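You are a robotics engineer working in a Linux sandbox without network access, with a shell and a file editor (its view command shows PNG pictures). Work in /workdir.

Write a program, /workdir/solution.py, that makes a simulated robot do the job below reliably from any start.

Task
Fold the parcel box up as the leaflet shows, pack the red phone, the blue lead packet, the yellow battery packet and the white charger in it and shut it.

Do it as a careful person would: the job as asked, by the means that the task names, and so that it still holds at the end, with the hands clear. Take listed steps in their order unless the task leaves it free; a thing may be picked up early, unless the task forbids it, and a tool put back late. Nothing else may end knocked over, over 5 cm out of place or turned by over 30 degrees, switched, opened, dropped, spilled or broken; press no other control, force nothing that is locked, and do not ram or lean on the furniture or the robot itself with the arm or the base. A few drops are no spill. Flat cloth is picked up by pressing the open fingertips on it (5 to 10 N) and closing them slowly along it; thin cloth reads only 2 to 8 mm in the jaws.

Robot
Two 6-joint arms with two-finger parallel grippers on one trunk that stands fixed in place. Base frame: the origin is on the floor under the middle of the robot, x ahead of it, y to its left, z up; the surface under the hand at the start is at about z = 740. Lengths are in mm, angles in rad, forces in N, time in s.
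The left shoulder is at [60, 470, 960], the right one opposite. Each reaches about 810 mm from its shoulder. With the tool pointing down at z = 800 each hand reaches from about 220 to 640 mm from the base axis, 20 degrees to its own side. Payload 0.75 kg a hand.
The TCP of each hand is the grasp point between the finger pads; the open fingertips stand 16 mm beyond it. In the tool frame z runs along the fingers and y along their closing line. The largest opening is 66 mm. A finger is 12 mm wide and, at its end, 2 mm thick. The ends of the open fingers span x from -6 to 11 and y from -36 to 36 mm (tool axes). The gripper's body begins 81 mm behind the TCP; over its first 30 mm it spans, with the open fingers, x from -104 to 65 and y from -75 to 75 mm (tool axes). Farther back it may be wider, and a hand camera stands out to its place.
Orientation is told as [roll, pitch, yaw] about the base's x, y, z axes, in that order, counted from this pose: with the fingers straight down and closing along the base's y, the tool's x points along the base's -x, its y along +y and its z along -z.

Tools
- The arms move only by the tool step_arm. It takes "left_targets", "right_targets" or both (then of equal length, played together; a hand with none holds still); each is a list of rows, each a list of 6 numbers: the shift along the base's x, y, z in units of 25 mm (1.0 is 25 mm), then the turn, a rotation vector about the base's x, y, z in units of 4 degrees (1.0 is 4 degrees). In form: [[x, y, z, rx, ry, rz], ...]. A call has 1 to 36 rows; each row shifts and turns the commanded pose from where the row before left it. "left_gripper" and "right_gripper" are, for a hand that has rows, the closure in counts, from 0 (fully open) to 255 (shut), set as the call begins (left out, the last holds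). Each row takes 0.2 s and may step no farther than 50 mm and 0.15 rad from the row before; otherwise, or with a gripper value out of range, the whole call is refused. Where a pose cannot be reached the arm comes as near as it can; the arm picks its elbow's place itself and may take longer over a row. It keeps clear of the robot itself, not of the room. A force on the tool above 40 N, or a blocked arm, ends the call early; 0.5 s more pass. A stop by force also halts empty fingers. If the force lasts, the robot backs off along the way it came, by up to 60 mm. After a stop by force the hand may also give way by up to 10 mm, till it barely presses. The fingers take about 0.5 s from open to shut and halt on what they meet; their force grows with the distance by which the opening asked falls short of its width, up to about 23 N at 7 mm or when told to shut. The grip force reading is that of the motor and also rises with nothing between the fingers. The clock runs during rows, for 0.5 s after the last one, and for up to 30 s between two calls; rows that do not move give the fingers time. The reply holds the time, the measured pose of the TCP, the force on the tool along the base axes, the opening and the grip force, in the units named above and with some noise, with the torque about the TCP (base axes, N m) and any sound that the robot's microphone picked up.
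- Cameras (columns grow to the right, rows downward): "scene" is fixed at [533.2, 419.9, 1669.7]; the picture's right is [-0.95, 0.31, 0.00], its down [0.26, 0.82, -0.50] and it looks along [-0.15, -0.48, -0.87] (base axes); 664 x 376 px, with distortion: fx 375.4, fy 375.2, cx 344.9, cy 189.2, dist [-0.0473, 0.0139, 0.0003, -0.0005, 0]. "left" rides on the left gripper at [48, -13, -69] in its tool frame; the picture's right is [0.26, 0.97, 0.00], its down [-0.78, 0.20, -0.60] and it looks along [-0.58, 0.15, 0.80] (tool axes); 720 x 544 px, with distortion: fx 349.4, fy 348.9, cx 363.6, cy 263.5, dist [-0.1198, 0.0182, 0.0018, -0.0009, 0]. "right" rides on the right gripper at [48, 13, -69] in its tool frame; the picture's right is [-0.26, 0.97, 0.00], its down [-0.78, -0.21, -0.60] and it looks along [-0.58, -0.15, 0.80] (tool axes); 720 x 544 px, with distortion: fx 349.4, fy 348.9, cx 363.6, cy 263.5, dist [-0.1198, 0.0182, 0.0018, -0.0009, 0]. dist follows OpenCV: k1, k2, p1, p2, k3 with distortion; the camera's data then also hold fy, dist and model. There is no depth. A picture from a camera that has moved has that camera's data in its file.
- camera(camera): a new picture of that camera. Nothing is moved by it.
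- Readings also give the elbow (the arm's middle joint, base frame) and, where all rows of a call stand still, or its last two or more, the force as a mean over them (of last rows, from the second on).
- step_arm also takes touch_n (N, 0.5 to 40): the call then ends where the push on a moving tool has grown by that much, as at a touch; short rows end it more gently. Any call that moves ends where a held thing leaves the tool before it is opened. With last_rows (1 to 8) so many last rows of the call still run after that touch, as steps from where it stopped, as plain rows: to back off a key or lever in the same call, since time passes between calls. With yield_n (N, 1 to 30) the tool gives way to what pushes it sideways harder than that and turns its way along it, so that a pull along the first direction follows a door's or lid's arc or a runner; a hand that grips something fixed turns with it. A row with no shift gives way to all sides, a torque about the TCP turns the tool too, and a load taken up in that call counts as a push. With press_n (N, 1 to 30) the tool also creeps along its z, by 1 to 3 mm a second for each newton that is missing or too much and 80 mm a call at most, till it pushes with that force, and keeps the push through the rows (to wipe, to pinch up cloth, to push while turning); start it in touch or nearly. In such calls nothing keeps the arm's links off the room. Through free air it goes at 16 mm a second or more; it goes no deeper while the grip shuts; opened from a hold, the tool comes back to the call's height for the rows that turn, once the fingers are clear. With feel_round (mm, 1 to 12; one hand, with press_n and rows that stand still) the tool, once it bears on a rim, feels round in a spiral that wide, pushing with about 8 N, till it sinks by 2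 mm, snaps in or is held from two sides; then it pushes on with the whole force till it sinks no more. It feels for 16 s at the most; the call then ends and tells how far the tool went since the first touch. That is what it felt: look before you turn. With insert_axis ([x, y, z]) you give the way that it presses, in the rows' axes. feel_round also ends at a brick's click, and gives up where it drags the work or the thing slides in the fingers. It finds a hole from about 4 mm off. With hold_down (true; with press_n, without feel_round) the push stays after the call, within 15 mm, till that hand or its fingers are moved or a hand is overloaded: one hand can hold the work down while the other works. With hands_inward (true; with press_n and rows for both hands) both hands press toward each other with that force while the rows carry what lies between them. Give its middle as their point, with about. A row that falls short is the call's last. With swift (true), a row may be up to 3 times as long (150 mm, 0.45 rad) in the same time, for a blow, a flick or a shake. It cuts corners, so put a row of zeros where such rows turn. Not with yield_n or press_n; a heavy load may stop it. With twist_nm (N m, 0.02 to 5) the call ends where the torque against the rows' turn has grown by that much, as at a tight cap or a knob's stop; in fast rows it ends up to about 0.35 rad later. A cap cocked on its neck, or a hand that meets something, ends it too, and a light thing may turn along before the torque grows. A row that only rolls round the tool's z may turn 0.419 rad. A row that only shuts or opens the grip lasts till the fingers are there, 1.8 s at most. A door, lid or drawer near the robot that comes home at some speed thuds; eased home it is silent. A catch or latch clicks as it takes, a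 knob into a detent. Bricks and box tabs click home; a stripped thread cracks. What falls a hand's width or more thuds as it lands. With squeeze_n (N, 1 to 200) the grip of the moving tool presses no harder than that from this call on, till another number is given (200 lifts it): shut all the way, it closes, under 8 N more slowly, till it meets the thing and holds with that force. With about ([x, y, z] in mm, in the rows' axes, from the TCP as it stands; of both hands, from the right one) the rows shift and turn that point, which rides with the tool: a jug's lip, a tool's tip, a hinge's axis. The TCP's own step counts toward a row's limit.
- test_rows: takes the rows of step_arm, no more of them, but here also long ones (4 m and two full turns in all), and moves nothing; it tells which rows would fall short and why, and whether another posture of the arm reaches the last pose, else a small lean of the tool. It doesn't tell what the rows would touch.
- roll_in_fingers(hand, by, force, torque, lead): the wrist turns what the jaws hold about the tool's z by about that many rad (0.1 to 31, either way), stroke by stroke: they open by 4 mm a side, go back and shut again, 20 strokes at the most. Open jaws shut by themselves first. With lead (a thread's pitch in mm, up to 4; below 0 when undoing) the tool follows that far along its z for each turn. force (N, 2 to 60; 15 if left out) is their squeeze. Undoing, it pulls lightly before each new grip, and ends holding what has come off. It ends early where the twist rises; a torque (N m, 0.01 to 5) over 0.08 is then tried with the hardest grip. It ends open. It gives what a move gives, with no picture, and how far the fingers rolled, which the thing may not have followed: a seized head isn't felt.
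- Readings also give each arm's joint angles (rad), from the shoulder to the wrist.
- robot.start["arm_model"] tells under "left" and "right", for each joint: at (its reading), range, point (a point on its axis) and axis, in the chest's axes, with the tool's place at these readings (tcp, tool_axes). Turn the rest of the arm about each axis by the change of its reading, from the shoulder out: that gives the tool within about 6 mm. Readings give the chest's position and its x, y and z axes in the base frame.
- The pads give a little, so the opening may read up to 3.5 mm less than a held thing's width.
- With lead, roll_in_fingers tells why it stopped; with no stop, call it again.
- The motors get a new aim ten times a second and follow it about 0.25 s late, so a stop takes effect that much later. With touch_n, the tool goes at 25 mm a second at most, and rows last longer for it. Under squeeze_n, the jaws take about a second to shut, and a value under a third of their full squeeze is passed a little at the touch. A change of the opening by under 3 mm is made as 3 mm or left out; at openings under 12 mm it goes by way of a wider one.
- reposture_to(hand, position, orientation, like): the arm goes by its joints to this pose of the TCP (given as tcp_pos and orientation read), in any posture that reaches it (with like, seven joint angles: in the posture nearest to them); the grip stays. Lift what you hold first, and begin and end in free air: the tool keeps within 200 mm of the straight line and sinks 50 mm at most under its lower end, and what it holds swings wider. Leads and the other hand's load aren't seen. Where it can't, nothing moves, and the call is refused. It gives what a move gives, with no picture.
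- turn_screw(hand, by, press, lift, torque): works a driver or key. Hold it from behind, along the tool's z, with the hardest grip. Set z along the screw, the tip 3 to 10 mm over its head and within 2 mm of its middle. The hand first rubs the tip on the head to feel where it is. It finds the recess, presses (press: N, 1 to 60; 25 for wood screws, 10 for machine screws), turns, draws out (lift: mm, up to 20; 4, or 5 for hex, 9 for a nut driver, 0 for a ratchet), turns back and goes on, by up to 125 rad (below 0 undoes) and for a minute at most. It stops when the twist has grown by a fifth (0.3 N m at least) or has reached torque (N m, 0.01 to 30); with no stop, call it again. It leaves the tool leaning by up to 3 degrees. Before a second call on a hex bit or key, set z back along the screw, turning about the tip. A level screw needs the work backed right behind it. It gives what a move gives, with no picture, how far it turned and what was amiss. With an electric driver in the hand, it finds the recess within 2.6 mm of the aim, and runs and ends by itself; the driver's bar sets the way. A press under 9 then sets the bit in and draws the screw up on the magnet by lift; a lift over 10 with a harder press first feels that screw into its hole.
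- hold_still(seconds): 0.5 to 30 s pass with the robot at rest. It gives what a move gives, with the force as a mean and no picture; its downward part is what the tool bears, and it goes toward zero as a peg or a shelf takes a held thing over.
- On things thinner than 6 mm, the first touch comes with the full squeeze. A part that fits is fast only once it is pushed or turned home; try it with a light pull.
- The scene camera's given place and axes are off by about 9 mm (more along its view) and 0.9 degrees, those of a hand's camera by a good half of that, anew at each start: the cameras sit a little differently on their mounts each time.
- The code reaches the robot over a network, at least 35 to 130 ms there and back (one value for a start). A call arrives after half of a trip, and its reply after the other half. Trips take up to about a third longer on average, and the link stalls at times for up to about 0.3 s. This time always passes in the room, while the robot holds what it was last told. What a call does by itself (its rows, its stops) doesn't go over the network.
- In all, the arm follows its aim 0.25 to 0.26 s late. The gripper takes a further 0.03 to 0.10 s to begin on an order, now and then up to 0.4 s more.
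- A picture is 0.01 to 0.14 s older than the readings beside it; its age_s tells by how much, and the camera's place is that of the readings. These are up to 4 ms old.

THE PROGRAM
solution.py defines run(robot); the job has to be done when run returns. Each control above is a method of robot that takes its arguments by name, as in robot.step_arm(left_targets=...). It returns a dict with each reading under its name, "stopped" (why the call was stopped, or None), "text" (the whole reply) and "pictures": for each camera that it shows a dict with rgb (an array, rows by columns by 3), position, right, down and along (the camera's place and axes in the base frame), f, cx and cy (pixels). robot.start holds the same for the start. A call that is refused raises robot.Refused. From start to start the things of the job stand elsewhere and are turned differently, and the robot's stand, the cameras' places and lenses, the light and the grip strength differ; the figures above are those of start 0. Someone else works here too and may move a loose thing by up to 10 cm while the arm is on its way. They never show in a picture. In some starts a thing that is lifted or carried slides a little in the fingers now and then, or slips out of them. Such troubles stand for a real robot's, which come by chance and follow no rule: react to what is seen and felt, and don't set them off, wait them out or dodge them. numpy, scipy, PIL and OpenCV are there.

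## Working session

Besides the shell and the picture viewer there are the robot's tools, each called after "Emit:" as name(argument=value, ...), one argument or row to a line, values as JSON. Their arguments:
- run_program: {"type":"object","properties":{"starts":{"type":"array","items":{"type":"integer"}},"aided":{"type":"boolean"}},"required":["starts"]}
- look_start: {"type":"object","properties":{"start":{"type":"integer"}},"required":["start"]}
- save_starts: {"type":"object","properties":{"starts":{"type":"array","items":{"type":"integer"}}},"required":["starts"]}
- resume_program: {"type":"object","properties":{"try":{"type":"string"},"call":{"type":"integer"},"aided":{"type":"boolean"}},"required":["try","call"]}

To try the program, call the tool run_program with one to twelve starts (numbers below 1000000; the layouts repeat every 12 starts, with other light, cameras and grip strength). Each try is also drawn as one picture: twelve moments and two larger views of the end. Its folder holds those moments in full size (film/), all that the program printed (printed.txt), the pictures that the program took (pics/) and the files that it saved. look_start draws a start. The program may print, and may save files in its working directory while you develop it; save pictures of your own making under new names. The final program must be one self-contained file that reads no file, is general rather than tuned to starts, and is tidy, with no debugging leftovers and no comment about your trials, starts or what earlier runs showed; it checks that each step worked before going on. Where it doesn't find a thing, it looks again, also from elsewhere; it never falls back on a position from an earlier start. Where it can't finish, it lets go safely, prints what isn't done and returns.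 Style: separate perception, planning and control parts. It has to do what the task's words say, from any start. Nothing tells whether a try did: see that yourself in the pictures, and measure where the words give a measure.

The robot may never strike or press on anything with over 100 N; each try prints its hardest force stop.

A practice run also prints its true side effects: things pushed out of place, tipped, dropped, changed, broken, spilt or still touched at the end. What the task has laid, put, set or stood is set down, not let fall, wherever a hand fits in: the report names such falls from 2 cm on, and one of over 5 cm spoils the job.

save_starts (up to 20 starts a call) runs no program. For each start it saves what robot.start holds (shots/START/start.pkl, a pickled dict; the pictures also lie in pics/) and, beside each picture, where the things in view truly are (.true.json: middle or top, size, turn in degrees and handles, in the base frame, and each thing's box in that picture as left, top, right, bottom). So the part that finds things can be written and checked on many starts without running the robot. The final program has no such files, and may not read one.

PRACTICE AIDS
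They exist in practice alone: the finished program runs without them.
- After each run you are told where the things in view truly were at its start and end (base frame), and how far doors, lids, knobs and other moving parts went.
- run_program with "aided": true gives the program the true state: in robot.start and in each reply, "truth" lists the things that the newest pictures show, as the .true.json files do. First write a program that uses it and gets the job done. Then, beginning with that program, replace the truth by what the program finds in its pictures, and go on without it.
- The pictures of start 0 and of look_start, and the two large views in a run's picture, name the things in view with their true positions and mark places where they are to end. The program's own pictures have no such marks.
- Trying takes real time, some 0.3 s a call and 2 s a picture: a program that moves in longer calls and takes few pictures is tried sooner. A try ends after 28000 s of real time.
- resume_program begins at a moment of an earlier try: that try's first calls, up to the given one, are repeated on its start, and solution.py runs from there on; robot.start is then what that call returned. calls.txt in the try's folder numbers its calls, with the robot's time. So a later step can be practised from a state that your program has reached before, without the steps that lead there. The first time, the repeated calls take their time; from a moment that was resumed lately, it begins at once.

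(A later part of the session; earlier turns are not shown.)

Emit:
run_program(
  starts=[1,4,7,9],
  aided=true,
)

```text
start 1: the program ran to its end; ended at 744 s after 342 calls; force stops 1, the hardest at 40 N; side effects: none; picture: runs/053_start1/film.png
truly, at the start (base frame, mm): parcel box middle [444.0, -53.0, 741.0], turned -171.0 degrees; red phone middle [352.0, 239.0, 748.0], turned -94.0 degrees; parcel box inside top [444.0, -55.0, 743.0], turned -171.0 degrees; blue lead packet middle [389.0, 374.0, 750.0], turned 129.0 degrees; yellow battery packet middle [508.0, 243.0, 748.0], turned 152.0 degrees; white charger middle [536.0, 360.0, 752.0], turned 126.0 degrees; parcel box right side middle [316.0, -74.0, 741.0], turned to 0.0 degrees (shut 90.0, open 0.0); parcel box right front ear middle [299.0, 32.0, 741.0], turned to -0.0 degrees (shut 90.0, open 0.0); parcel box right back ear middle [334.0, -181.0, 741.0], turned to 0.0 degrees (shut 90.0, open 0.0); parcel box front wall middle [426.0, 54.0, 741.0], turned to -0.0 degrees (shut 90.0, open 0.0); parcel box back wall middle [462.0, -161.0, 741.0], turned to -0.0 degrees (shut 90.0, open 0.0); parcel box wall top middle [421.0, 85.0, 741.0], turned to -0.0 degrees (shut 90.0, open 0.0); parcel box inner wall middle [416.0, 115.0, 741.0], turned to -0.0 degrees (shut 90.0, open 0.0); parcel box left side middle [571.0, -32.0, 741.0], turned to 0.0 degrees (shut 90.0, open 0.0); parcel box right lid wing middle [362.0, -286.0, 741.0], turned to 0.0 degrees (shut 90.0, open 0.0); parcel box lid middle [479.0, -264.0, 741.0], turned to 0.0 degrees (shut 90.0, open 0.0)
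truly, at the end (base frame, mm): parcel box middle [460.0, -22.0, 741.0], turned 178.0 degrees; red phone middle [352.0, 239.0, 748.0], turned -94.0 degrees; parcel box inside top [460.0, -23.0, 743.0], turned 178.0 degrees; blue lead packet middle [389.0, 374.0, 750.0], turned 129.0 degrees; yellow battery packet middle [508.0, 243.0, 748.0], turned 152.0 degrees; white charger middle [536.0, 360.0, 752.0], turned 126.0 degrees; parcel box lid flap middle [453.0, -232.0, 930.0], turned to 16.8 degrees (shut 90.0, open 0.0); parcel box right lid wing middle [336.0, -183.0, 846.0], turned to 0.3 degrees (shut 90.0, open 0.0); parcel box lid middle [454.0, -185.0, 843.0], turned to 16.0 degrees (shut 90.0, open 0.0)
truly, parts that move: parcel box right side turns from 90 (shut) to 0 (open) degrees: 0 at the start, 0 to 149 on the way, 87.7 at the end; parcel box right front ear turns from 90 (shut) to 0 (open) degrees: -0 at the start, -36.6 to 156.9 on the way, 88.6 at the end; parcel box right back ear turns from 90 (shut) to 0 (open) degrees: 0 at the start, -36.5 to 155.5 on the way, 90 at the end; parcel box front wall turns from 90 (shut) to 0 (open) degrees: -0 at the start, -0.3 to 90.6 on the way, 49.7 at the end; parcel box back wall turns from 90 (shut) to 0 (open) degrees: -0 at the start, -0.9 to 90.5 on the way, 41.6 at the end; parcel box wall top turns from 90 (shut) to 0 (open) degrees: -0 at the start, -0 to 60 on the way, 34 at the end; parcel box inner wall turns from 90 (shut) to 0 (open) degrees: -0 at the start, -3.7 to 154.6 on the way, 63.5 at the end; parcel box left side turns from 90 (shut) to 0 (open) degrees: 0 at the start, 0 to 158.3 on the way, 89.5 at the end
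Trying again: the right hand finds no free way.
Trying again: the right arm was stopped (stopped in row 5 (right hand): the force on the tool passed its limit at 40 N (the readings are from after the stop) (hand on the other arm); the commanded pose is now the measured one).
DONE

start 4: the program ran to its end; ended at 979 s after 537 calls; force stops 0; side effects: none; picture: runs/053_start4/film.png
truly, at the start (base frame, mm): parcel box middle [411.0, -31.0, 741.0], turned 153.0 degrees; red phone middle [316.0, 262.0, 748.0], turned -175.0 degrees; parcel box inside top [410.0, -33.0, 743.0], turned 153.0 degrees; blue lead packet middle [455.0, 350.0, 750.0], turned -151.0 degrees; yellow battery packet middle [593.0, 163.0, 748.0], turned -94.0 degrees; white charger middle [544.0, 335.0, 752.0], turned 88.0 degrees; parcel box right back ear middle [247.0, -69.0, 741.0], turned to 0.0 degrees (shut 90.0, open 0.0); parcel box right side middle [296.0, 27.0, 741.0], turned to 0.0 degrees (shut 90.0, open 0.0); parcel box back wall middle [362.0, -128.0, 741.0], turned to -0.0 degrees (shut 90.0, open 0.0); parcel box right lid wing middle [208.0, -171.0, 741.0], turned to 0.0 degrees (shut 90.0, open 0.0); parcel box right front ear middle [345.0, 123.0, 741.0], turned to -0.0 degrees (shut 90.0, open 0.0); parcel box lid middle [315.0, -221.0, 741.0], turned to -0.0 degrees (shut 90.0, open 0.0); parcel box front wall middle [460.0, 66.0, 741.0], turned to -0.0 degrees (shut 90.0, open 0.0); parcel box wall top middle [474.0, 94.0, 741.0], turned to -0.0 degrees (shut 90.0, open 0.0); parcel box left back ear middle [477.0, -185.0, 741.0], turned to 0.0 degrees (shut 90.0, open 0.0); parcel box left side middle [526.0, -89.0, 741.0], turned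 to 0.0 degrees (shut 90.0, open 0.0)
truly, at the end (base frame, mm): parcel box middle [415.0, -116.0, 741.0], turned 165.0 degrees; red phone middle [316.0, 262.0, 748.0], turned -175.0 degrees; parcel box inside top [415.0, -117.0, 743.0], turned 165.0 degrees; blue lead packet middle [455.0, 350.0, 750.0], turned -151.0 degrees; yellow battery packet middle [593.0, 163.0, 748.0], turned -94.0 degrees; white charger middle [544.0, 335.0, 752.0], turned 88.0 degrees; parcel box lid flap middle [335.0, -418.0, 742.0], turned to 0.0 degrees (shut 90.0, open 0.0); parcel box lid middle [361.0, -322.0, 741.0], turned to 0.0 degrees (shut 90.0, open 0.0); parcel box right lid wing middle [246.0, -295.0, 742.0], turned to 0.0 degrees (shut 90.0, open 0.0); parcel box left lid wing middle [474.0, -355.0, 742.0], turned to 0.2 degrees (shut 90.0, open 0.0); parcel box back wall middle [387.0, -221.0, 741.0], turned to -0.0 degrees (shut 90.0, open 0.0)
truly, parts that move: parcel box right back ear turns from 90 (shut) to 0 (open) degrees: 0 at the start, 0 to 0.3 on the way, 0.2 at the end; parcel box right side turns from 90 (shut) to 0 (open) degrees: 0 at the start, 0 to 0.4 on the way, 0.3 at the end; parcel box back wall turns from 90 (shut) to 0 (open) degrees: -0 at the start, -0 to 0.2 on the way, -0 at the end; parcel box right lid wing turns from 90 (shut) to 0 (open) degrees: 0 at the start, 0 to 0 on the way, 0 at the end; parcel box right front ear turns from 90 (shut) to 0 (open) degrees: -0 at the start, -0 to -0 on the way, 0 at the end; parcel box lid turns from 90 (shut) to 0 (open) degrees: -0 at the start, -0 to -0 on the way, 0 at the end; parcel box front wall turns from 90 (shut) to 0 (open) degrees: -0 at the start, -0 to 0.2 on the way, 0.1 at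 the end; parcel box wall top turns from 90 (shut) to 0 (open) degrees: -0 at the start, -0 to -0 on the way, 0 at the end
Trying again: the box can't be brought within reach.
Trying again: the box can't be brought within reach.
Trying again: the box can't be brought within reach.
Trying again: the box can't be brought within reach.
FAILED in 1 Trouble("the right side can't be made out")

start 7: the program ran to its end; ended at 641 s after 289 calls; force stops 1, the hardest at 40 N; side effects: none; picture: runs/053_start7/film.png
truly, at the start (base frame, mm): parcel box middle [374.0, -13.0, 741.0], turned -173.0 degrees; red phone middle [289.0, 369.0, 748.0], turned -99.0 degrees; parcel box inside top [375.0, -14.0, 743.0], turned -173.0 degrees; blue lead packet middle [414.0, 263.0, 750.0], turned 144.0 degrees; yellow battery packet middle [570.0, 366.0, 748.0], turned 21.0 degrees; white charger middle [302.0, 276.0, 752.0], turned 53.0 degrees; parcel box right side middle [246.0, -28.0, 741.0], turned to 0.0 degrees (shut 90.0, open 0.0); parcel box right front ear middle [233.0, 79.0, 741.0], turned to -0.0 degrees (shut 90.0, open 0.0); parcel box front wall middle [361.0, 96.0, 741.0], turned to -0.0 degrees (shut 90.0, open 0.0); parcel box wall top middle [358.0, 127.0, 741.0], turned to -0.0 degrees (shut 90.0, open 0.0); parcel box right back ear middle [259.0, -135.0, 741.0], turned to 0.0 degrees (shut 90.0, open 0.0); parcel box inner wall middle [354.0, 157.0, 741.0], turned to -0.0 degrees (shut 90.0, open 0.0); parcel box back wall middle [387.0, -121.0, 741.0], turned to -0.0 degrees (shut 90.0, open 0.0); parcel box left side middle [503.0, 3.0, 741.0], turned to 0.0 degrees (shut 90.0, open 0.0); parcel box left front ear middle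 [490.0, 110.0, 741.0], turned to -0.0 degrees (shut 90.0, open 0.0); parcel box right lid wing middle [283.0, -242.0, 741.0], turned to 0.0 degrees (shut 90.0, open 0.0)
truly, at the end (base frame, mm): parcel box middle [430.0, -13.0, 741.0], turned 178.0 degrees; red phone middle [289.0, 369.0, 748.0], turned -99.0 degrees; parcel box inside top [430.0, -14.0, 743.0], turned 178.0 degrees; blue lead packet middle [414.0, 263.0, 750.0], turned 144.0 degrees; yellow battery packet middle [570.0, 366.0, 748.0], turned 21.0 degrees; white charger middle [302.0, 276.0, 752.0], turned 53.0 degrees; parcel box lid flap middle [424.0, -225.0, 928.0], turned to 16.8 degrees (shut 90.0, open 0.0); parcel box right lid wing middle [307.0, -176.0, 845.0], turned to 0.1 degrees (shut 90.0, open 0.0); parcel box lid middle [425.0, -177.0, 842.0], turned to 15.6 degrees (shut 90.0, open 0.0); parcel box left lid wing middle [543.0, -182.0, 845.0], turned to 0.1 degrees (shut 90.0, open 0.0)
truly, parts that move: parcel box right side turns from 90 (shut) to 0 (open) degrees: 0 at the start, 0 to 150.1 on the way, 89.7 at the end; parcel box right front ear turns from 90 (shut) to 0 (open) degrees: -0 at the start, -41.7 to 156 on the way, 89.6 at the end; parcel box front wall turns from 90 (shut) to 0 (open) degrees: -0 at the start, -0.3 to 90.6 on the way, 89.5 at the end; parcel box wall top turns from 90 (shut) to 0 (open) degrees: -0 at the start, -0 to 86 on the way, 85.8 at the end; parcel box right back ear turns from 90 (shut) to 0 (open) degrees: 0 at the start, -41.6 to 156.5 on the way, 90.1 at the end; parcel box inner wall turns from 90 (shut) to 0 (open) degrees: -0 at the start, -5.8 to 154.6 on the way, 93.4 at the end; parcel box back wall turns from 90 (shut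) to 0 (open) degrees: -0 at the start, -1.1 to 90.4 on the way, 41.4 at the end; parcel box left side turns from 90 (shut) to 0 (open) degrees: 0 at the start, 0 to 157.6 on the way, 90.7 at the end
Trying again: the right arm was stopped (stopped in row 7 (left hand): the force on the tool passed its limit at 40 N (the readings are from after the stop); the commanded pose is now the measured one).
DONE

start 9: the program ran to its end; ended at 1050 s after 558 calls; force stops 0; side effects: none; picture: runs/053_start9/film.png
truly, at the start (base frame, mm): parcel box middle [432.0, -58.0, 741.0], turned 178.0 degrees; red phone middle [352.0, 243.0, 748.0], turned -120.0 degrees; parcel box inside top [432.0, -60.0, 743.0], turned 178.0 degrees; blue lead packet middle [475.0, 364.0, 750.0], turned 57.0 degrees; yellow battery packet middle [589.0, 261.0, 748.0], turned 152.0 degrees; white charger middle [463.0, 276.0, 752.0], turned 46.0 degrees; parcel box right side middle [303.0, -53.0, 741.0], turned to 0.0 degrees (shut 90.0, open 0.0); parcel box right front ear middle [307.0, 55.0, 741.0], turned to -0.0 degrees (shut 90.0, open 0.0); parcel box right back ear middle [298.0, -160.0, 741.0], turned to 0.0 degrees (shut 90.0, open 0.0); parcel box front wall middle [436.0, 51.0, 741.0], turned to -0.0 degrees (shut 90.0, open 0.0); parcel box wall top middle [437.0, 82.0, 741.0], turned to -0.0 degrees (shut 90.0, open 0.0); parcel box inner wall middle [438.0, 112.0, 741.0], turned to -0.0 degrees (shut 90.0, open 0.0); parcel box back wall middle [427.0, -167.0, 741.0], turned to -0.0 degrees (shut 90.0, open 0.0); parcel box right lid wing middle [305.0, -270.0, 741.0], turned to 0.0 degrees (shut 90.0, open 0.0); parcel box left side middle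 [561.0, -63.0, 741.0], turned to 0.0 degrees (shut 90.0, open 0.0); parcel box left front ear middle [565.0, 44.0, 741.0], turned to -0.0 degrees (shut 90.0, open 0.0)
truly, at the end (base frame, mm): parcel box middle [442.0, -29.0, 741.0], turned -179.0 degrees; red phone middle [352.0, 243.0, 748.0], turned -120.0 degrees; parcel box inside top [442.0, -30.0, 743.0], turned -179.0 degrees; blue lead packet middle [475.0, 364.0, 750.0], turned 57.0 degrees; yellow battery packet middle [589.0, 261.0, 748.0], turned 152.0 degrees; white charger middle [463.0, 276.0, 752.0], turned 46.0 degrees; parcel box right lid wing middle [326.0, -247.0, 742.0], turned to 0.1 degrees (shut 90.0, open 0.0); parcel box lid flap middle [446.0, -341.0, 742.0], turned to 0.0 degrees (shut 90.0, open 0.0)
truly, parts that move: parcel box right side turns from 90 (shut) to 0 (open) degrees: 0 at the start, 0 to 151.9 on the way, 89.4 at the end; parcel box right front ear turns from 90 (shut) to 0 (open) degrees: -0 at the start, -48 to 155.3 on the way, 88.8 at the end; parcel box right back ear turns from 90 (shut) to 0 (open) degrees: 0 at the start, -47.9 to 155.7 on the way, 89.4 at the end; parcel box front wall turns from 90 (shut) to 0 (open) degrees: -0 at the start, -0.1 to 0.6 on the way, 0.1 at the end; parcel box wall top turns from 90 (shut) to 0 (open) degrees: -0 at the start, -0 to 0.5 on the way, 0.1 at the end; parcel box inner wall turns from 90 (shut) to 0 (open) degrees: -0 at the start, -0 to -0 on the way, -0 at the end; parcel box back wall turns from 90 (shut) to 0 (open) degrees: -0 at the start, -1 to 0.1 on the way, 0 at the end; parcel box right lid wing turns from 90 (shut) to 0 (open) degrees: 0 at the start, 0 to 0.1 on the way, 0.1 at the end
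Trying again: the box can't be brought within reach.
Trying again: the box can't be brought within reach.
Trying again: the box can't be brought within reach.
Trying again: the box can't be brought within reach.
FAILED in 6 Trouble('could not turn in the left front ear')
```

```bash
cd /workdir; grep -v "^#[0-9]*   [lr] " runs/053_start7/log.txt | cut -c1-190
```

```text
== 0 find the box and the things #0 t0
#14 find_on_table ('red phone', True, array([290., 368.,  82.]), None, ([289.0, 369.0, 748.0], -99.0, 0))
#14 find_on_table ('blue lead packet', True, array([416., 272., 144.]), None, ([414.0, 263.0, 750.0], 144.0, 0))
#14 find_on_table ('yellow battery packet', True, array([571., 376.,  20.]), None, ([570.0, 366.0, 748.0], 21.0, 0))
#14 find_on_table ('white charger', True, array([304., 284.,  56.]), None, ([302.0, 276.0, 752.0], 53.0, 0))
== 1 fold up the right side #14 t64
#16 look r ok d[6. 8. 1.] 
#19 look r ok d[6. 8. 1.] 
#21 hold ('right', 'base', 0, 0, 0, 0, 0, array([380.,  -5., 188.]))
#24 look r ok d[6. 7. 1.] 
#24 drag (('right', 'base', 0, 0, 0, 0, 0, 66.0, 18), array([380.,  -5., 188.]), array([ 395., -160.,  200.]), array([ 391., -141.,  195.]))
#25 look r ok d[6. 7. 1.] 
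#27 look r ok d[6. 7. 1.] 
#29 hold ('right', 'base', 0, 0, 0, 0, 0, array([ 391., -141.,  195.]))
#32 look r ok d[6. 7. 0.] 
#32 drag (('right', 'base', 0, 0, 0, 0, 0, 66.0, 18), array([ 391., -141.,  195.]), array([ 395., -160.,  200.]), array([ 397., -156.,  196.]))
#33 look r ok d[6. 7. 0.] 
#35 look r ok d[6. 7. 0.] 
#37 hold ('right', 'base', 0, 0, 0, 0, 0, array([ 397., -156.,  196.]))
#40 look r ok d[5. 7. 0.] 
#40 drag (('right', 'base', 0, 0, 0, 0, 0, 66.0, 18), array([ 397., -156.,  196.]), array([ 395., -160.,  200.]), array([ 397., -156.,  196.]))
#41 look r ok d[5. 7. 0.] 
#43 look r ok d[5. 7. 0.] 
#45 hold ('right', 'base', 0, 0, 0, 0, 0, array([ 397., -156.,  196.]))
#48 look r ok d[5. 8. 0.] 
#48 drag (('right', 'base', 0, 0, 0, 0, 0, 66.0, 18), array([ 397., -156.,  196.]), array([ 395., -160.,  200.]), array([ 398., -155.,  196.]))
#50 look l ok d[5. 8. 0.] 
#53 look l ok d[5. 7. 0.] 
#55 hold ('left', 'base', -18, -68.0, 90.0, 33, 0, array([ 398., -156.,  196.]))
#57 look r ok d[6. 5. 1.] 
#64 look r ok d[6. 6. 1.] rs=16
#66 look r ok d[6. 6. 1.] rs=16
#76 look r ok d[7. 5. 1.] rs=88 rbe=-20 rfe=-20(-20?)
== 2 fold up the left side #76 t280
#78 look l ok d[8. 8. 1.] rs=88 rbe=-20 rfe=-20(-20?)
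#81 look l ok d[8. 8. 1.] rs=88 rbe=-20 rfe=-20(-20?)
#83 hold ('left', 'base', 18, -68.0, 90.0, 33, 0, array([ 402., -153.,  197.]))
#85 look r ok d[8. 6. 0.] rs=88 rbe=-20 rfe=-20(-20?)
#89 ! stopped in row 7 (left hand): the force on the tool passed its limit at 40 N (the readings []
#89 TROUBLE the right arm was stopped (stopped in row 7 (left hand): the force on the tool passed its limit at 40 N (the readings are from after the stop); the commanded pose is now the meas
#92 look l ok d[7. 5. 0.] rs=88 rfe=-20 ls=6
#93 look l ok d[7. 4. 0.] rs=88 rfe=-20 ls=6
#96 look l ok d[7. 4. 0.] rs=88 rbe=-20 rfe=-20 ls=6
#98 hold ('left', 'base', 18, -68.0, 90.0, 33, 0, array([ 395., -157.,  195.]))
#100 look r ok d[8. 6. 1.] rs=88 rbe=-20 rfe=-20 ls=6
#113 look r ok d[7. 5. 1.] rs=88 rbe=-20 rfe=-20 ls=90 lbe=-34 lfe=-34(-20?)
== 3 turn in the right back ear #113 t403
#115 look l ok d[7. 6. 1.] rs=88 rfe=-20 ls=90 lbe=-34 lfe=-34
#117 look l ok d[7. 6. 1.] rs=88 rfe=-20 ls=90 lbe=-34 lfe=-34
#119 hold ('left', 'front wall', 0, -108, 90, 30, 0, array([ 394., -155.,  195.]))
#122 look r ok d[8. 7. 1.] rs=88 rbe=-20 rfe=-20 ls=90 lfe=-34
#129 look r ok d[7. 5. 0.] rs=89 rbe=91 rfe=-20 ls=90 lfe=-34
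== 4 turn in the left back ear #129 t475
#129 hold ('left', 'front wall', 0, -108, 90, 30, 0, array([ 393., -155.,  194.]))
#131 look r ok d[7. 6. 0.] rs=89 rfe=-20 ls=90 lbe=-34 lfe=-34
#138 look r ok d[7. 7. 0.] rs=89 rbe=91 rfe=-20 ls=90 lbe=88(89?) lfe=-34
#140 look r ok d[7. 6. 0.] rs=89 rbe=91 rfe=-20 ls=90 lbe=88 lfe=-34
== 5 turn in the right front ear #140 t526
#143 look r ok d[7. 6. 0.] rs=89 rbe=91 ls=90 lbe=88 lfe=-34
#145 look r ok d[7. 7. 0.] rs=89 rbe=91 rfe=-20 ls=90 lbe=88 lfe=-34
#147 hold ('right', 'base', 60, 0, 0, 0, 0, array([ 392., -153.,  194.]))
#150 look r ok d[4. 8. 1.] rs=88 rbe=90 rfe=-20 ls=89 lbe=87 lfe=-34
#150 drag (('right', 'base', 60, 0, 0, 0, 0, 66.0, 18), array([ 392., -154.,  194.]), array([425.,   0., 180.]), array([429.,  -4., 181.]))
#152 look r ok d[5. 8. 1.] rs=88 rbe=90 ls=89 lbe=87
#154 hold ('right', 'back wall', 0, 108, -90, 30, 0, array([430.,  -4., 181.]))
#156 look l ok d[5. 8. 1.] rs=88 rbe=90 rfe=-20 ls=89 lbe=87
#163 look l ok d[6. 7. 1.] rs=89 rbe=90 rfe=91(89?) ls=89 lbe=87
#165 look l ok d[6. 8. 1.] rs=89 rbe=90 rfe=91(89?) ls=89 lbe=87
#167 look l ok d[6. 8. 1.] rs=89 rbe=90 rfe=91(89?) ls=89 lbe=87
#169 look l ok d[6. 7. 1.] rs=89 rbe=90 rfe=91 ls=89 lbe=87
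== 6 turn in the left front ear #169 t634
#169 hold ('right', 'back wall', 0, 108, -90, 30, 0, array([432.,  -4., 181.]))
#171 look l ok d[5. 8. 1.] rs=89 rbe=90 ls=89 lbe=87 lfe=-34
#178 look l ok d[5. 6. 1.] rs=89 rbe=90 ls=90 lbe=87 lfe=90(89?)
#180 look l ok d[5. 7. 1.] rs=89 rbe=90 rfe=91 ls=90 lbe=87 lfe=90(84)
== 7 crease the inner wall #180 t686
#182 look r ok d[5. 7. 1.] rs=89 rbe=90 rfe=91 ls=90 lbe=87
#184 look r ok d[5. 7. 1.] rs=89 rbe=90 rfe=91 ls=90 lbe=87 lfe=90(86)
#186 hold ('right', 'base', 0, 20, -90, 33, 0, array([431.,  -4., 181.]))
#188 look l ok d[5. 7. 1.] rs=89 rbe=90 rfe=91 ls=90 lbe=87 lfe=90(86)
#195 look l ok d[5. 8. 1.] iw=7 rs=89 rbe=90 rfe=91 ls=90 lbe=87 lfe=90(86)
#202 look l ok d[5. 7. 1.] iw=11 rs=89 rbe=90 rfe=91 ls=90 lbe=87 lfe=90(86)
#204 look l ok d[5. 7. 1.] iw=11 rs=89 rbe=90 rfe=91 ls=90 lbe=87 lfe=90(86)
#210 look l ok d[5. 7. 1.] wt=12(10?) iw=91(88) rs=89 rbe=90 rfe=91 ls=90 lbe=87 lfe=90
== 8 raise the front wall #210 t793
#210 hold ('right', 'base', 0, 20, -90, 33, 0, array([432.,  -6., 180.]))
#212 look l ok d[5. 8. 1.] wt=12 iw=91 rs=89 rbe=90 rfe=91 ls=90 lbe=87 lfe=90
#218 look l ok d[5. 6. 1.] fw=45(46?) wt=10 iw=29(110) rs=89 rbe=90 rfe=91 ls=90 lbe=87 lfe=90
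   FIXED inner wall
#220 look l BAD d[5. 6. 1.] fw=45(46?) wt=10 iw=29 rs=89 rbe=90 rfe=91 ls=90 lbe=87 lfe=90
#222 look l ok d[5. 7. 1.] fw=45 wt=10 iw=29 rs=89 rbe=90 rfe=91 ls=90 lbe=87 lfe=90
== 9 lock the front wall #222 t836
#224 look r ok d[3. 7. 1.] fw=45 wt=10 iw=29 rs=89 rbe=90 rfe=91 ls=90 lbe=87 lfe=90
#226 look r ok d[3. 7. 1.] fw=45 rs=89 rbe=90 rfe=91 ls=90 lbe=87 lfe=90
#228 hold ('right', 'base', 0, 76, -90, 33, 0, array([431.,  -5., 180.]))
#230 look l ok d[3. 8. 1.] fw=45 wt=10 iw=29 rs=89 rbe=90 ls=90 lbe=87 lfe=90
#236 ! stopped in row 2 (left hand): the held thing left the tool; the commanded pose is now the  []
#238 ! stopped in row 2 (left hand): the held thing left the tool; the commanded pose is now the  []
#245 look r ok d[ 3. 10.  1.] fw=90 wt=59 iw=120 rs=90 rfe=90 ls=91 lbe=87 lfe=90
#249 !  ['heard: click, click']
#255 look l ok d[5. 8. 0.] fw=90 wt=86 iw=93(96) rs=90 rfe=90 ls=91(93) lbe=87 lfe=90
== 10 raise the back wall #255 t949
#256 look l ok d[5. 7. 0.] fw=90 wt=86 iw=93(96) rs=90 rfe=90 ls=91(94) lbe=87 lfe=90
#258 look l ok d[5. 8. 0.] fw=90 wt=86 iw=93(96) rs=90 rbe=90 rfe=90(92) ls=91(93) lbe=87(84) lfe=90
#260 hold ('left', 'base', 0, 8, 90, 33, 180, array([435.,  -5., 179.]))
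#262 look r ok d[6. 8. 0.] fw=90 wt=86 iw=93(96) rs=90 rbe=90 rfe=90(92) ls=91(93) lbe=87(84) lfe=90
#269 look r ok d[6. 8. 0.] fw=90 wt=86 iw=93(96) flap=16(14?) rs=90 rbe=90 rfe=90(92) ls=91(93) lbe=87(84) lfe=90
#271 look r ok d[5. 8. 0.] fw=90 wt=86 iw=93(96) rs=90 rbe=90 rfe=90(92) ls=91 lbe=87 lfe=90
#273 look r ok d[5. 8. 0.] fw=90 wt=86 iw=93(96) flap=16(14?) rs=90 rbe=90 rfe=90 ls=91 lbe=87 lfe=90
#275 look r ok d[5. 8. 0.] fw=90 wt=86 iw=93(96) rs=90 rbe=90 rfe=90 ls=91 lbe=87 lfe=90
#277 look r ok d[6. 8. 0.] fw=90 wt=86 iw=93(96) flap=16 rs=90 rbe=90 rfe=90 ls=91 lbe=87 lfe=90
#284 look r BAD d[6. 8. 0.] fw=90 wt=86 iw=93(96) bw=41(42?) flap=17(19?) rs=90 rbe=90 ls=91 lbe=88 lfe=90
#286 look r ok d[5. 9. 0.] fw=90 wt=86(83) iw=93(96) bw=41(39) flap=17 rs=90 rbe=90 rfe=90(92) ls=91 lbe=88 lfe=90
== end #286 t1085
```

```bash
cd /workdir; grep -v "^#[0-9]*   [lr] " runs/053_start4/log.txt | sed -n 7,30p | cut -c1-190; echo; grep "drag\|==" runs/053_start9/log.txt | head -16 | cut -c1-190
```

```text
#16 look r ok d[ 7. -0. -0.] 
#19 look r ok d[ 6. -0. -0.] 
#21 hold ('right', 'base', 0, 0, 0, 0, 0, array([417., -31., 153.]))
#24 look r BAD d[  8. -21.  21.] 
#26 look r BAD d[  8. -21.  21.] 
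#28 look r ok d[ 7. -0.  0.] 
#28 drag (('right', 'base', 0, 0, 0, 0, 0, 66.0, 18), array([418., -31., 153.]), array([ 425., -120.,  180.]), array([424., -99., 159.]))
#29 look r ok d[ 7. -1.  0.] 
#31 look r ok d[ 7. -0.  0.] 
#33 hold ('right', 'base', 0, 0, 0, 0, 0, array([424., -99., 159.]))
#36 look r ok d[ 6. -1. -1.] 
#36 drag (('right', 'base', 0, 0, 0, 0, 0, 66.0, 18), array([424., -99., 159.]), array([ 425., -120.,  180.]), array([ 426., -113.,  161.]))
#37 look r ok d[ 6. -1. -1.] 
#39 look r ok d[ 6. -1. -1.] 
#41 hold ('right', 'base', 0, 0, 0, 0, 0, array([ 426., -113.,  161.]))
#44 look r ok d[ 6. -0. -0.] 
#44 drag (('right', 'base', 0, 0, 0, 0, 0, 66.0, 18), array([ 426., -113.,  161.]), array([ 425., -120.,  180.]), array([ 429., -116.,  162.]))
#45 look r ok d[ 6. -1. -0.] 
#47 look r ok d[ 6. -1. -1.] 
#49 hold ('right', 'base', 0, 0, 0, 0, 0, array([ 429., -117.,  161.]))
#52 look r ok d[ 6. -0. -0.] 
#52 drag (('right', 'base', 0, 0, 0, 0, 0, 66.0, 18), array([ 429., -116.,  162.]), array([ 425., -120.,  180.]), array([ 431., -117.,  162.]))
#53 look r ok d[ 6. -0. -0.] 
#55 look r ok d[ 5. -1. -0.] 

== 0 find the box and the things #0 t0
== 1 fold up the right side #14 t58
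== 2 fold up the left side #43 t171
#53 drag (('right', 'base', 0, 0, 0, 0, 0, 66.0, 18), array([439., -55., 179.]), array([ 410., -140.,  180.]), array([ 410., -135.,  180.]))
== 3 turn in the right back ear #85 t312
== 4 turn in the left back ear #104 t397
== 5 turn in the right front ear #115 t453
== 6 turn in the left front ear #133 t517
#143 drag (('right', 'base', 60, 0, 0, 0, 0, 66.0, 18), array([ 408., -134.,  179.]), array([440., -20., 190.]), array([446., -35., 180.]))
#151 drag (('right', 'base', 60, 0, 0, 0, 0, 66.0, 18), array([446., -35., 180.]), array([440., -20., 190.]), array([446., -35., 180.]))
#159 drag (('right', 'base', 60, 0, 0, 0, 0, 66.0, 18), array([446., -35., 180.]), array([440., -20., 190.]), array([446., -34., 180.]))
#167 drag (('right', 'base', 60, 0, 0, 0, 0, 66.0, 18), array([446., -34., 180.]), array([440., -20., 190.]), array([446., -34., 180.]))
#175 drag (('right', 'base', 60, 0, 0, 0, 0, 66.0, 18), array([446., -34., 180.]), array([440., -20., 190.]), array([446., -33., 180.]))
#183 drag (('right', 'base', 60, 0, 0, 0, 0, 66.0, 18), array([446., -33., 180.]), array([440., -20., 190.]), array([446., -33., 180.]))
#191 drag (('right', 'base', 60, 0, 0, 0, 0, 66.0, 18), array([446., -33., 180.]), array([440., -20., 190.]), array([446., -32., 180.]))
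#199 drag (('right', 'base', 60, 0, 0, 0, 0, 66.0, 18), array([446., -32., 180.]), array([440., -20., 190.]), array([446., -32., 181.]))
```

```bash
cd /workdir; grep -A5 "hold ('right', 'base', 0, 0" runs/053_start4/log.txt | head -8| cut -c1-150; grep -B2 -A3 "^#21 hold\|^#147 hold" runs/053_start7/log.txt | cut -c1-150;  sed -n '/^#83 hold/,/TROUBLE/p' runs/053_start7/log.txt | cut -c1-150; sed -n '/^#55 hold/,/^== 2/p' runs/053_start7/log.txt | cut -c1-150
```

```text
#21 hold ('right', 'base', 0, 0, 0, 0, 0, array([417., -31., 153.]))
#22   r [ 5. -1.  4.] e[ 2. -1.  2.] F[-1. -3. 12.] ff[  0.   0. -18.] w66 g0
#23   r [ 5. -1. 91.] e[ 2. -1. -2.] F[-0.  1. -4.] ff[0. 0. 0.] w66 g0
#24 look r BAD d[  8. -21.  21.] 
#26 look r BAD d[  8. -21.  21.] 
#28 look r ok d[ 7. -0.  0.] 
--
#33 hold ('right', 'base', 0, 0, 0, 0, 0, array([424., -99., 159.]))
#20   r [ 2. -1. 11.] e[-1. -1.  1.] F[-2. -2.  3.] ff[0. 0. 0.] w66 g0
#21   r [3. 1. 2.] e[-0.  1. -1.] F[ 0.  3. 24.] ff[  0.   0. -18.] w66 g0
#21 hold ('right', 'base', 0, 0, 0, 0, 0, array([380.,  -5., 188.]))
#22   r [ 4. -1.  3.] e[ 1. -1.  1.] F[1. 1. 9.] ff[  0.   0. -18.] w66 g0
#23   r [ 4. -2. 91.] e[ 1. -2. -2.] F[ 2.  0. -4.] ff[0. 0. 0.] w66 g0
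#24 look r ok d[6. 7. 1.] 
--
#146   r [64. -0. 10.] e[ 1. -0. -1.] F[-1. -1.  3.] ff[0. 0. 0.] w66 g0
#147   r [67.  0.  2.] e[ 3.  0. -0.] F[ 8.  5. 24.] ff[  0.   0. -18.] w65 g0
#147 hold ('right', 'base', 60, 0, 0, 0, 0, array([ 392., -153.,  194.]))
#148   r [62.  3.  1.] e[-1.  3. -1.] F[ 2.  4. 21.] ff[  0.   0. -18.] w65 g0
#149   r [61.  1. 91.] e[-2.  1. -1.] F[ 2.  2. -4.] ff[0. 0. 0.] w66 g0
#150 look r ok d[4. 8. 1.] rs=88 rbe=90 rfe=-20 ls=89 lbe=87 lfe=-34
#83 hold ('left', 'base', 18, -68.0, 90.0, 33, 0, array([ 402., -153.,  197.]))
#85 look r ok d[8. 6. 0.] rs=88 rbe=-20 rfe=-20(-20?)
#86   r [-129.   55.   10.] e[-0. -0.  0.] F[-4. -1.  3.] ff[0. 0. 0.] w66 g0
#87   r [-129.   55.    1.] e[-0.  0. -0.] F[-6. -1. 27.] ff[  0.   0. -20.] w66 g0
#88   r [-128.   55.    2.] e[-2.  0.  0.] F[-16.  -2.  12.] ff[  4.  -0. -22.] w54 g12
#89 ! stopped in row 7 (left hand): the force on the tool passed its limit at 40 N (the readings []
#89 TROUBLE the right arm was stopped (stopped in row 7 (left hand): the force on the tool passed its limit at 40 N (the readings are from after the s
#55 hold ('left', 'base', -18, -68.0, 90.0, 33, 0, array([ 398., -156.,  196.]))
#57 look r ok d[6. 5. 1.] 
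#58   r [131.  57.   9.] e[ 2.  2. -1.] F[-1. -1.  3.] ff[0. 0. 0.] w66 g0
#59   r [130.  57.   2.] e[1. 2. 1.] F[-1.  1. 26.] ff[  0.   0. -20.] w66 g0
#60   r [127.  57.   2.] e[0. 2. 1.] F[14.  6. 28.] ff[ -4.  -0. -22.] w57 g16
#61   r [123.  57.  17.] e[ 4.  2. -1.] F[21.  6. 30.] ff[ -4.  -0. -22.] w52 g18
#62   r [127.  57.   9.] e[3. 2. 0.] F[-5. -1.  0.] ff[ 0.  0. -4.] w52 g6
#63   r [129.  54.  46.] e[-0. -1.  0.] F[ 1.  3. -5.] ff[0. 0. 0.] w66 g0
#64 look r ok d[6. 6. 1.] rs=16
#66 look r ok d[6. 6. 1.] rs=16
#67   r [132.  57.  14.] e[1. 1. 0.] F[-3. -1.  3.] ff[0. 0. 0.] w66 g0
#68   r [36. 55. 27.] e[5. 0. 4.] F[17.  4. 16.] ff[0. 0. 0.] w66 g0
#69   r [34. 55. 24.] e[3. 0. 1.] F[16.  4. 12.] ff[-3. -0. -3.] w66 g0
#70   r [33. 55. 24.] e[2. 0. 0.] F[17.  4. 10.] ff[-5. -1. -4.] w66 g0
#71   r [33. 55. 23.] e[ 2.  0. -0.] F[15.  3.  9.] ff[-5. -1. -4.] w66 g0
#72   r [32. 55. 23.] e[ 1.  0. -1.] F[14.  4.  9.] ff[-5. -1. -4.] w66 g0
#73   r [32. 56. 23.] e[ 1.  0. -1.] F[15.  3.  8.] ff[-5. -1. -4.] w66 g0
#74   r [32. 56. 23.] e[ 1.  0. -1.] F[ 1. -0.  6.] ff[0. 0. 0.] w66 g0
#75   r [ 85.  56. 102.] e[ 2.  1. -0.] F[-4. -1. -2.] ff[0. 0. 0.] w66 g0
#76 look r ok d[7. 5. 1.] rs=88 rbe=-20 rfe=-20(-20?)
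== 2 fold up the left side #76 t280
```

```bash
cd /workdir; sed -n '/^== 7/,$p' runs/053_start1/log.txt | grep -v "^#[0-9]*   [lr] " | sed -E 's/ (rs|rbe|rfe|ls|lbe|lfe)=[0-9]+( |$)/ /g; s/ (rs|rbe|rfe|ls|lbe|lfe)=[0-9]+( |$)/ /g' | cut -c1-170; grep -c BAD runs/053*/log.txt; grep -B1 FIXED runs/053_start[19]/log.txt | cut -c1-170
```

```text
== 7 crease the inner wall #165 t662
#167 look r ok d[-5.  3.  0.] lbe=87 
#169 look r ok d[-5.  3.  0.] ls=91 
#171 hold ('right', 'base', 0, 20, -90, 33, 0, array([443., -27., 187.]))
#173 look l ok d[-6.  2.  0.] ls=91 
#180 look l ok d[-6.  3.  0.] iw=6 ls=91 
#187 look l ok d[-5.  3.  0.] iw=9 ls=91 
#194 look l ok d[-5.  3.  0.] iw=13 ls=91 
#196 look l ok d[-5.  3.  0.] iw=13 ls=91 
#202 look l ok d[-5.  2.  1.] wt=12(10?) iw=91 ls=91 
== 8 raise the front wall #202 t798
#202 hold ('right', 'base', 0, 20, -90, 33, 0, array([443., -29., 187.]))
#204 look l ok d[-5.  3.  1.] wt=12 iw=91 ls=91 
#210 look l ok d[-5.  2.  1.] fw=44(46?) wt=10 iw=31(110) ls=91 
   FIXED inner wall
#212 look l ok d[-5.  2.  1.] fw=44 wt=10 iw=31 ls=91 
== 9 lock the front wall #212 t836
#214 look r ok d[-5.  3.  1.] fw=44 wt=10 iw=31 ls=91 
#216 look r ok d[-5.  3.  1.] fw=44 wt=10 iw=31 ls=91 
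#218 hold ('right', 'base', 0, 76, -90, 33, 0, array([443., -28., 187.]))
#220 look l ok d[-5.  4.  1.] fw=44 wt=10 iw=31 lbe=87 
#224 ! stopped in row 3 (left hand): the held thing left the tool; the commanded pose is now the  []
#226 ! stopped in row 3 (left hand): the held thing left the tool; the commanded pose is now the  []
#228 ! stopped in row 2 (left hand): the held thing left the tool; the commanded pose is now the  []
#234 TROUBLE the right hand finds no free way
#236 look l ok d[-10.  48.   0.] fw=49(88) wt=11(57) iw=41(122) lbe=87 
   FIXED front wall
   FIXED wall top
   FIXED inner wall
#237 look r ok d[-4.  2.  0.] fw=49 wt=11 iw=41 lbe=87 
#240 look r ok d[-4.  2.  0.] fw=49 iw=41 ls=90 
#242 hold ('right', 'base', 0, 76, -90, 33, 0, array([448., -36., 186.]))
#244 look l ok d[-4.  3.  0.] fw=49 wt=11 iw=41 lbe=87 
#249 ! stopped in row 4 (left hand): the held thing left the tool; the commanded pose is now the  []
#259 look r ok d[-5.  4.  1.] fw=90 wt=60(57) iw=120 ls=90 
#270 look l ok d[ -3. -12.  -0.] fw=88(70) wt=45(84) iw=110(96) ls=90 
   FIXED front wall
   FIXED wall top
   FIXED inner wall
== 10 raise the back wall #270 t1040
#271 look l BAD d[ -3. -12.  -0.] fw=88 wt=45 iw=110 ls=90 
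#274 look l BAD d[ -3. -11.  -0.] fw=88 wt=45 iw=110 ls=90 
#277 look l BAD d[ -3. -11.  -0.] fw=88 wt=46 iw=110 ls=90 
#279 look l ok d[-41.  10.   0.] fw=88 wt=46 iw=111 ls=90 
#281 look l ok d[36. 24.  0.] fw=54(87) wt=33(44) iw=64(110) ls=90 
   FIXED front wall
   FIXED wall top
   FIXED inner wall
#283 look l ok d[-5.  2.  0.] fw=53 wt=33 iw=64 ls=90 
#285 look l ok d[-5.  4.  0.] fw=52 wt=33 iw=63 ls=90 
#287 hold ('left', 'base', 0, 8, 90, 33, 180, array([461., -29., 176.]))
#289 look r ok d[-5.  3.  0.] fw=52 wt=33 iw=63 ls=90 
#293 ! stopped in row 5 (right hand): the force on the tool passed its limit at 40 N (the reading []
#293 TROUBLE the right arm was stopped (stopped in row 5 (right hand): the force on the tool passed its limit at 40 N (the readings are from after the stop) (hand on the 
#296 look l ok d[-4.  2.  1.] fw=52 wt=33 iw=63 ls=90 
#297 look l ok d[-4.  2.  1.] fw=52 wt=33 iw=63 ls=90 
#300 look l ok d[-4.  3.  1.] fw=52 wt=33 iw=63 ls=90 
#302 look l ok d[-4.  3.  0.] fw=52 wt=33 iw=63 bw=-0(3) ls=90 
#305 look r ok d[-4.  3.  1.] wt=33 iw=63 ls=90 
#307 look r ok d[-4.  3.  1.] fw=52 wt=33 iw=63 ls=90 
#309 hold ('right', 'base', 0, 0, 225, 15, 0, array([479., -33., 177.]))
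#312 look r ok d[-4.  3.  0.] fw=49 wt=33 iw=62 ls=90 
#312 drag (('right', 'base', 0, 0, 225, 15, 0, 66.0, 18), array([479., -33., 176.]), array([455., -20., 180.]), array([457., -21., 178.]))
#314 look l ok d[-4.  3.  0.] fw=49 wt=33 iw=62 ls=90 
#317 look l ok d[-4.  3.  0.] fw=49 wt=33 iw=62 ls=90 
#319 hold ('left', 'base', 0, 8, 90, 33, 180, array([457., -21., 178.]))
#321 look r ok d[-3.  3.  0.] fw=49 iw=73(62) ls=90 
   FIXED inner wall
#328 look r ok d[-3.  3.  0.] fw=50 iw=73 flap=15 ls=90 
#330 look r ok d[-3.  4.  0.] fw=50 wt=35 iw=73 flap=15 ls=90 
#337 look r BAD d[-2.  4.  0.] fw=50 wt=35 iw=73 bw=42(42?) flap=17(19?) ls=90 
#339 look r ok d[-3.  4.  0.] fw=50 wt=35 iw=73 bw=42(39) ls=90 
== end #339 t1279
runs/053_start1/log.txt:4
runs/053_start4/log.txt:54
runs/053_start7/log.txt:2
runs/053_start9/log.txt:0
runs/053_start1/log.txt-#102 look r ok d[-4.  2.  0.] rs=88 rbe=91(77) rfe=-17 ls=90 lbe=-33 lfe=-33
runs/053_start1/log.txt:   FIXED right back ear
--
runs/053_start1/log.txt-#210 look l ok d[-5.  2.  1.] fw=44(46?) wt=10 iw=31(110) rs=88 rbe=90 rfe=90 ls=91 lbe=87 lfe=89
runs/053_start1/log.txt:   FIXED inner wall
--
runs/053_start1/log.txt-#236 look l ok d[-10.  48.   0.] fw=49(88) wt=11(57) iw=41(122) rbe=90 rfe=90 ls=90 lbe=87 lfe=89
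runs/053_start1/log.txt:   FIXED front wall
runs/053_start1/log.txt:   FIXED wall top
runs/053_start1/log.txt:   FIXED inner wall
--
runs/053_start1/log.txt-#270 look l ok d[ -3. -12.  -0.] fw=88(70) wt=45(84) iw=110(96) rs=89 rbe=90 rfe=90 ls=90 lbe=87 lfe=90
runs/053_start1/log.txt:   FIXED front wall
runs/053_start1/log.txt:   FIXED wall top
runs/053_start1/log.txt:   FIXED inner wall
--
runs/053_start1/log.txt-#281 look l ok d[36. 24.  0.] fw=54(87) wt=33(44) iw=64(110) rs=88 rbe=90 rfe=89 ls=90 lbe=87 lfe=89
runs/053_start1/log.txt:   FIXED front wall
runs/053_start1/log.txt:   FIXED wall top
runs/053_start1/log.txt:   FIXED inner wall
--
runs/053_start1/log.txt-#321 look r ok d[-3.  3.  0.] fw=49 iw=73(62) rs=88 rbe=90 rfe=89 ls=90 lbe=87 lfe=88
runs/053_start1/log.txt:   FIXED inner wall
--
runs/053_start9/log.txt-#69 look r ok d[ 9. -1.  1.] rs=88 rfe=-23 ls=13(31)
runs/053_start9/log.txt:   FIXED left side
--
runs/053_start9/log.txt-#239 look l ok d[5. 1. 1.] rs=90 rbe=90 rfe=89 ls=90 lbe=88 lfe=-32(-1)
runs/053_start9/log.txt:   FIXED left front ear
--
runs/053_start9/log.txt-#345 look l ok d[ 5.  2. -0.] wt=0 iw=-0(-4) rs=90 rbe=89 rfe=89 ls=90 lbe=88 lfe=-32(-2)
runs/053_start9/log.txt:   FIXED left front ear
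--
runs/053_start9/log.txt-#449 look l ok d[5. 1. 0.] wt=0(4) iw=-0(-6) rs=90 rbe=89 rfe=89 ls=90 lbe=88 lfe=-32(-32?)
runs/053_start9/log.txt:   FIXED inner wall
runs/053_start9/log.txt-#451 look l ok d[ 5.  1. -0.] wt=0(3) iw=-0(-5) rs=90 rbe=89 rfe=89 ls=90 lbe=88 lfe=-32(-2)
runs/053_start9/log.txt:   FIXED left front ear
--
runs/053_start9/log.txt-#518 look r ok d[4. 1. 0.] wt=0(4) iw=-0(-6) rs=90 rbe=89 rfe=89 ls=90 lbe=88 lfe=-32
runs/053_start9/log.txt:   FIXED inner wall
--
runs/053_start9/log.txt-#555 look l ok d[5. 2. 0.] wt=0(4) iw=-0(-6) rs=89 rbe=89 rfe=89 ls=90 lbe=88 lfe=-32(-32?)
runs/053_start9/log.txt:   FIXED inner wall
runs/053_start9/log.txt-#557 look l ok d[ 5.  2. -0.] wt=0(3) iw=-0(-5) rs=89 rbe=89 rfe=89 ls=90 lbe=88 lfe=-32(-2)
runs/053_start9/log.txt:   FIXED left front ear
```

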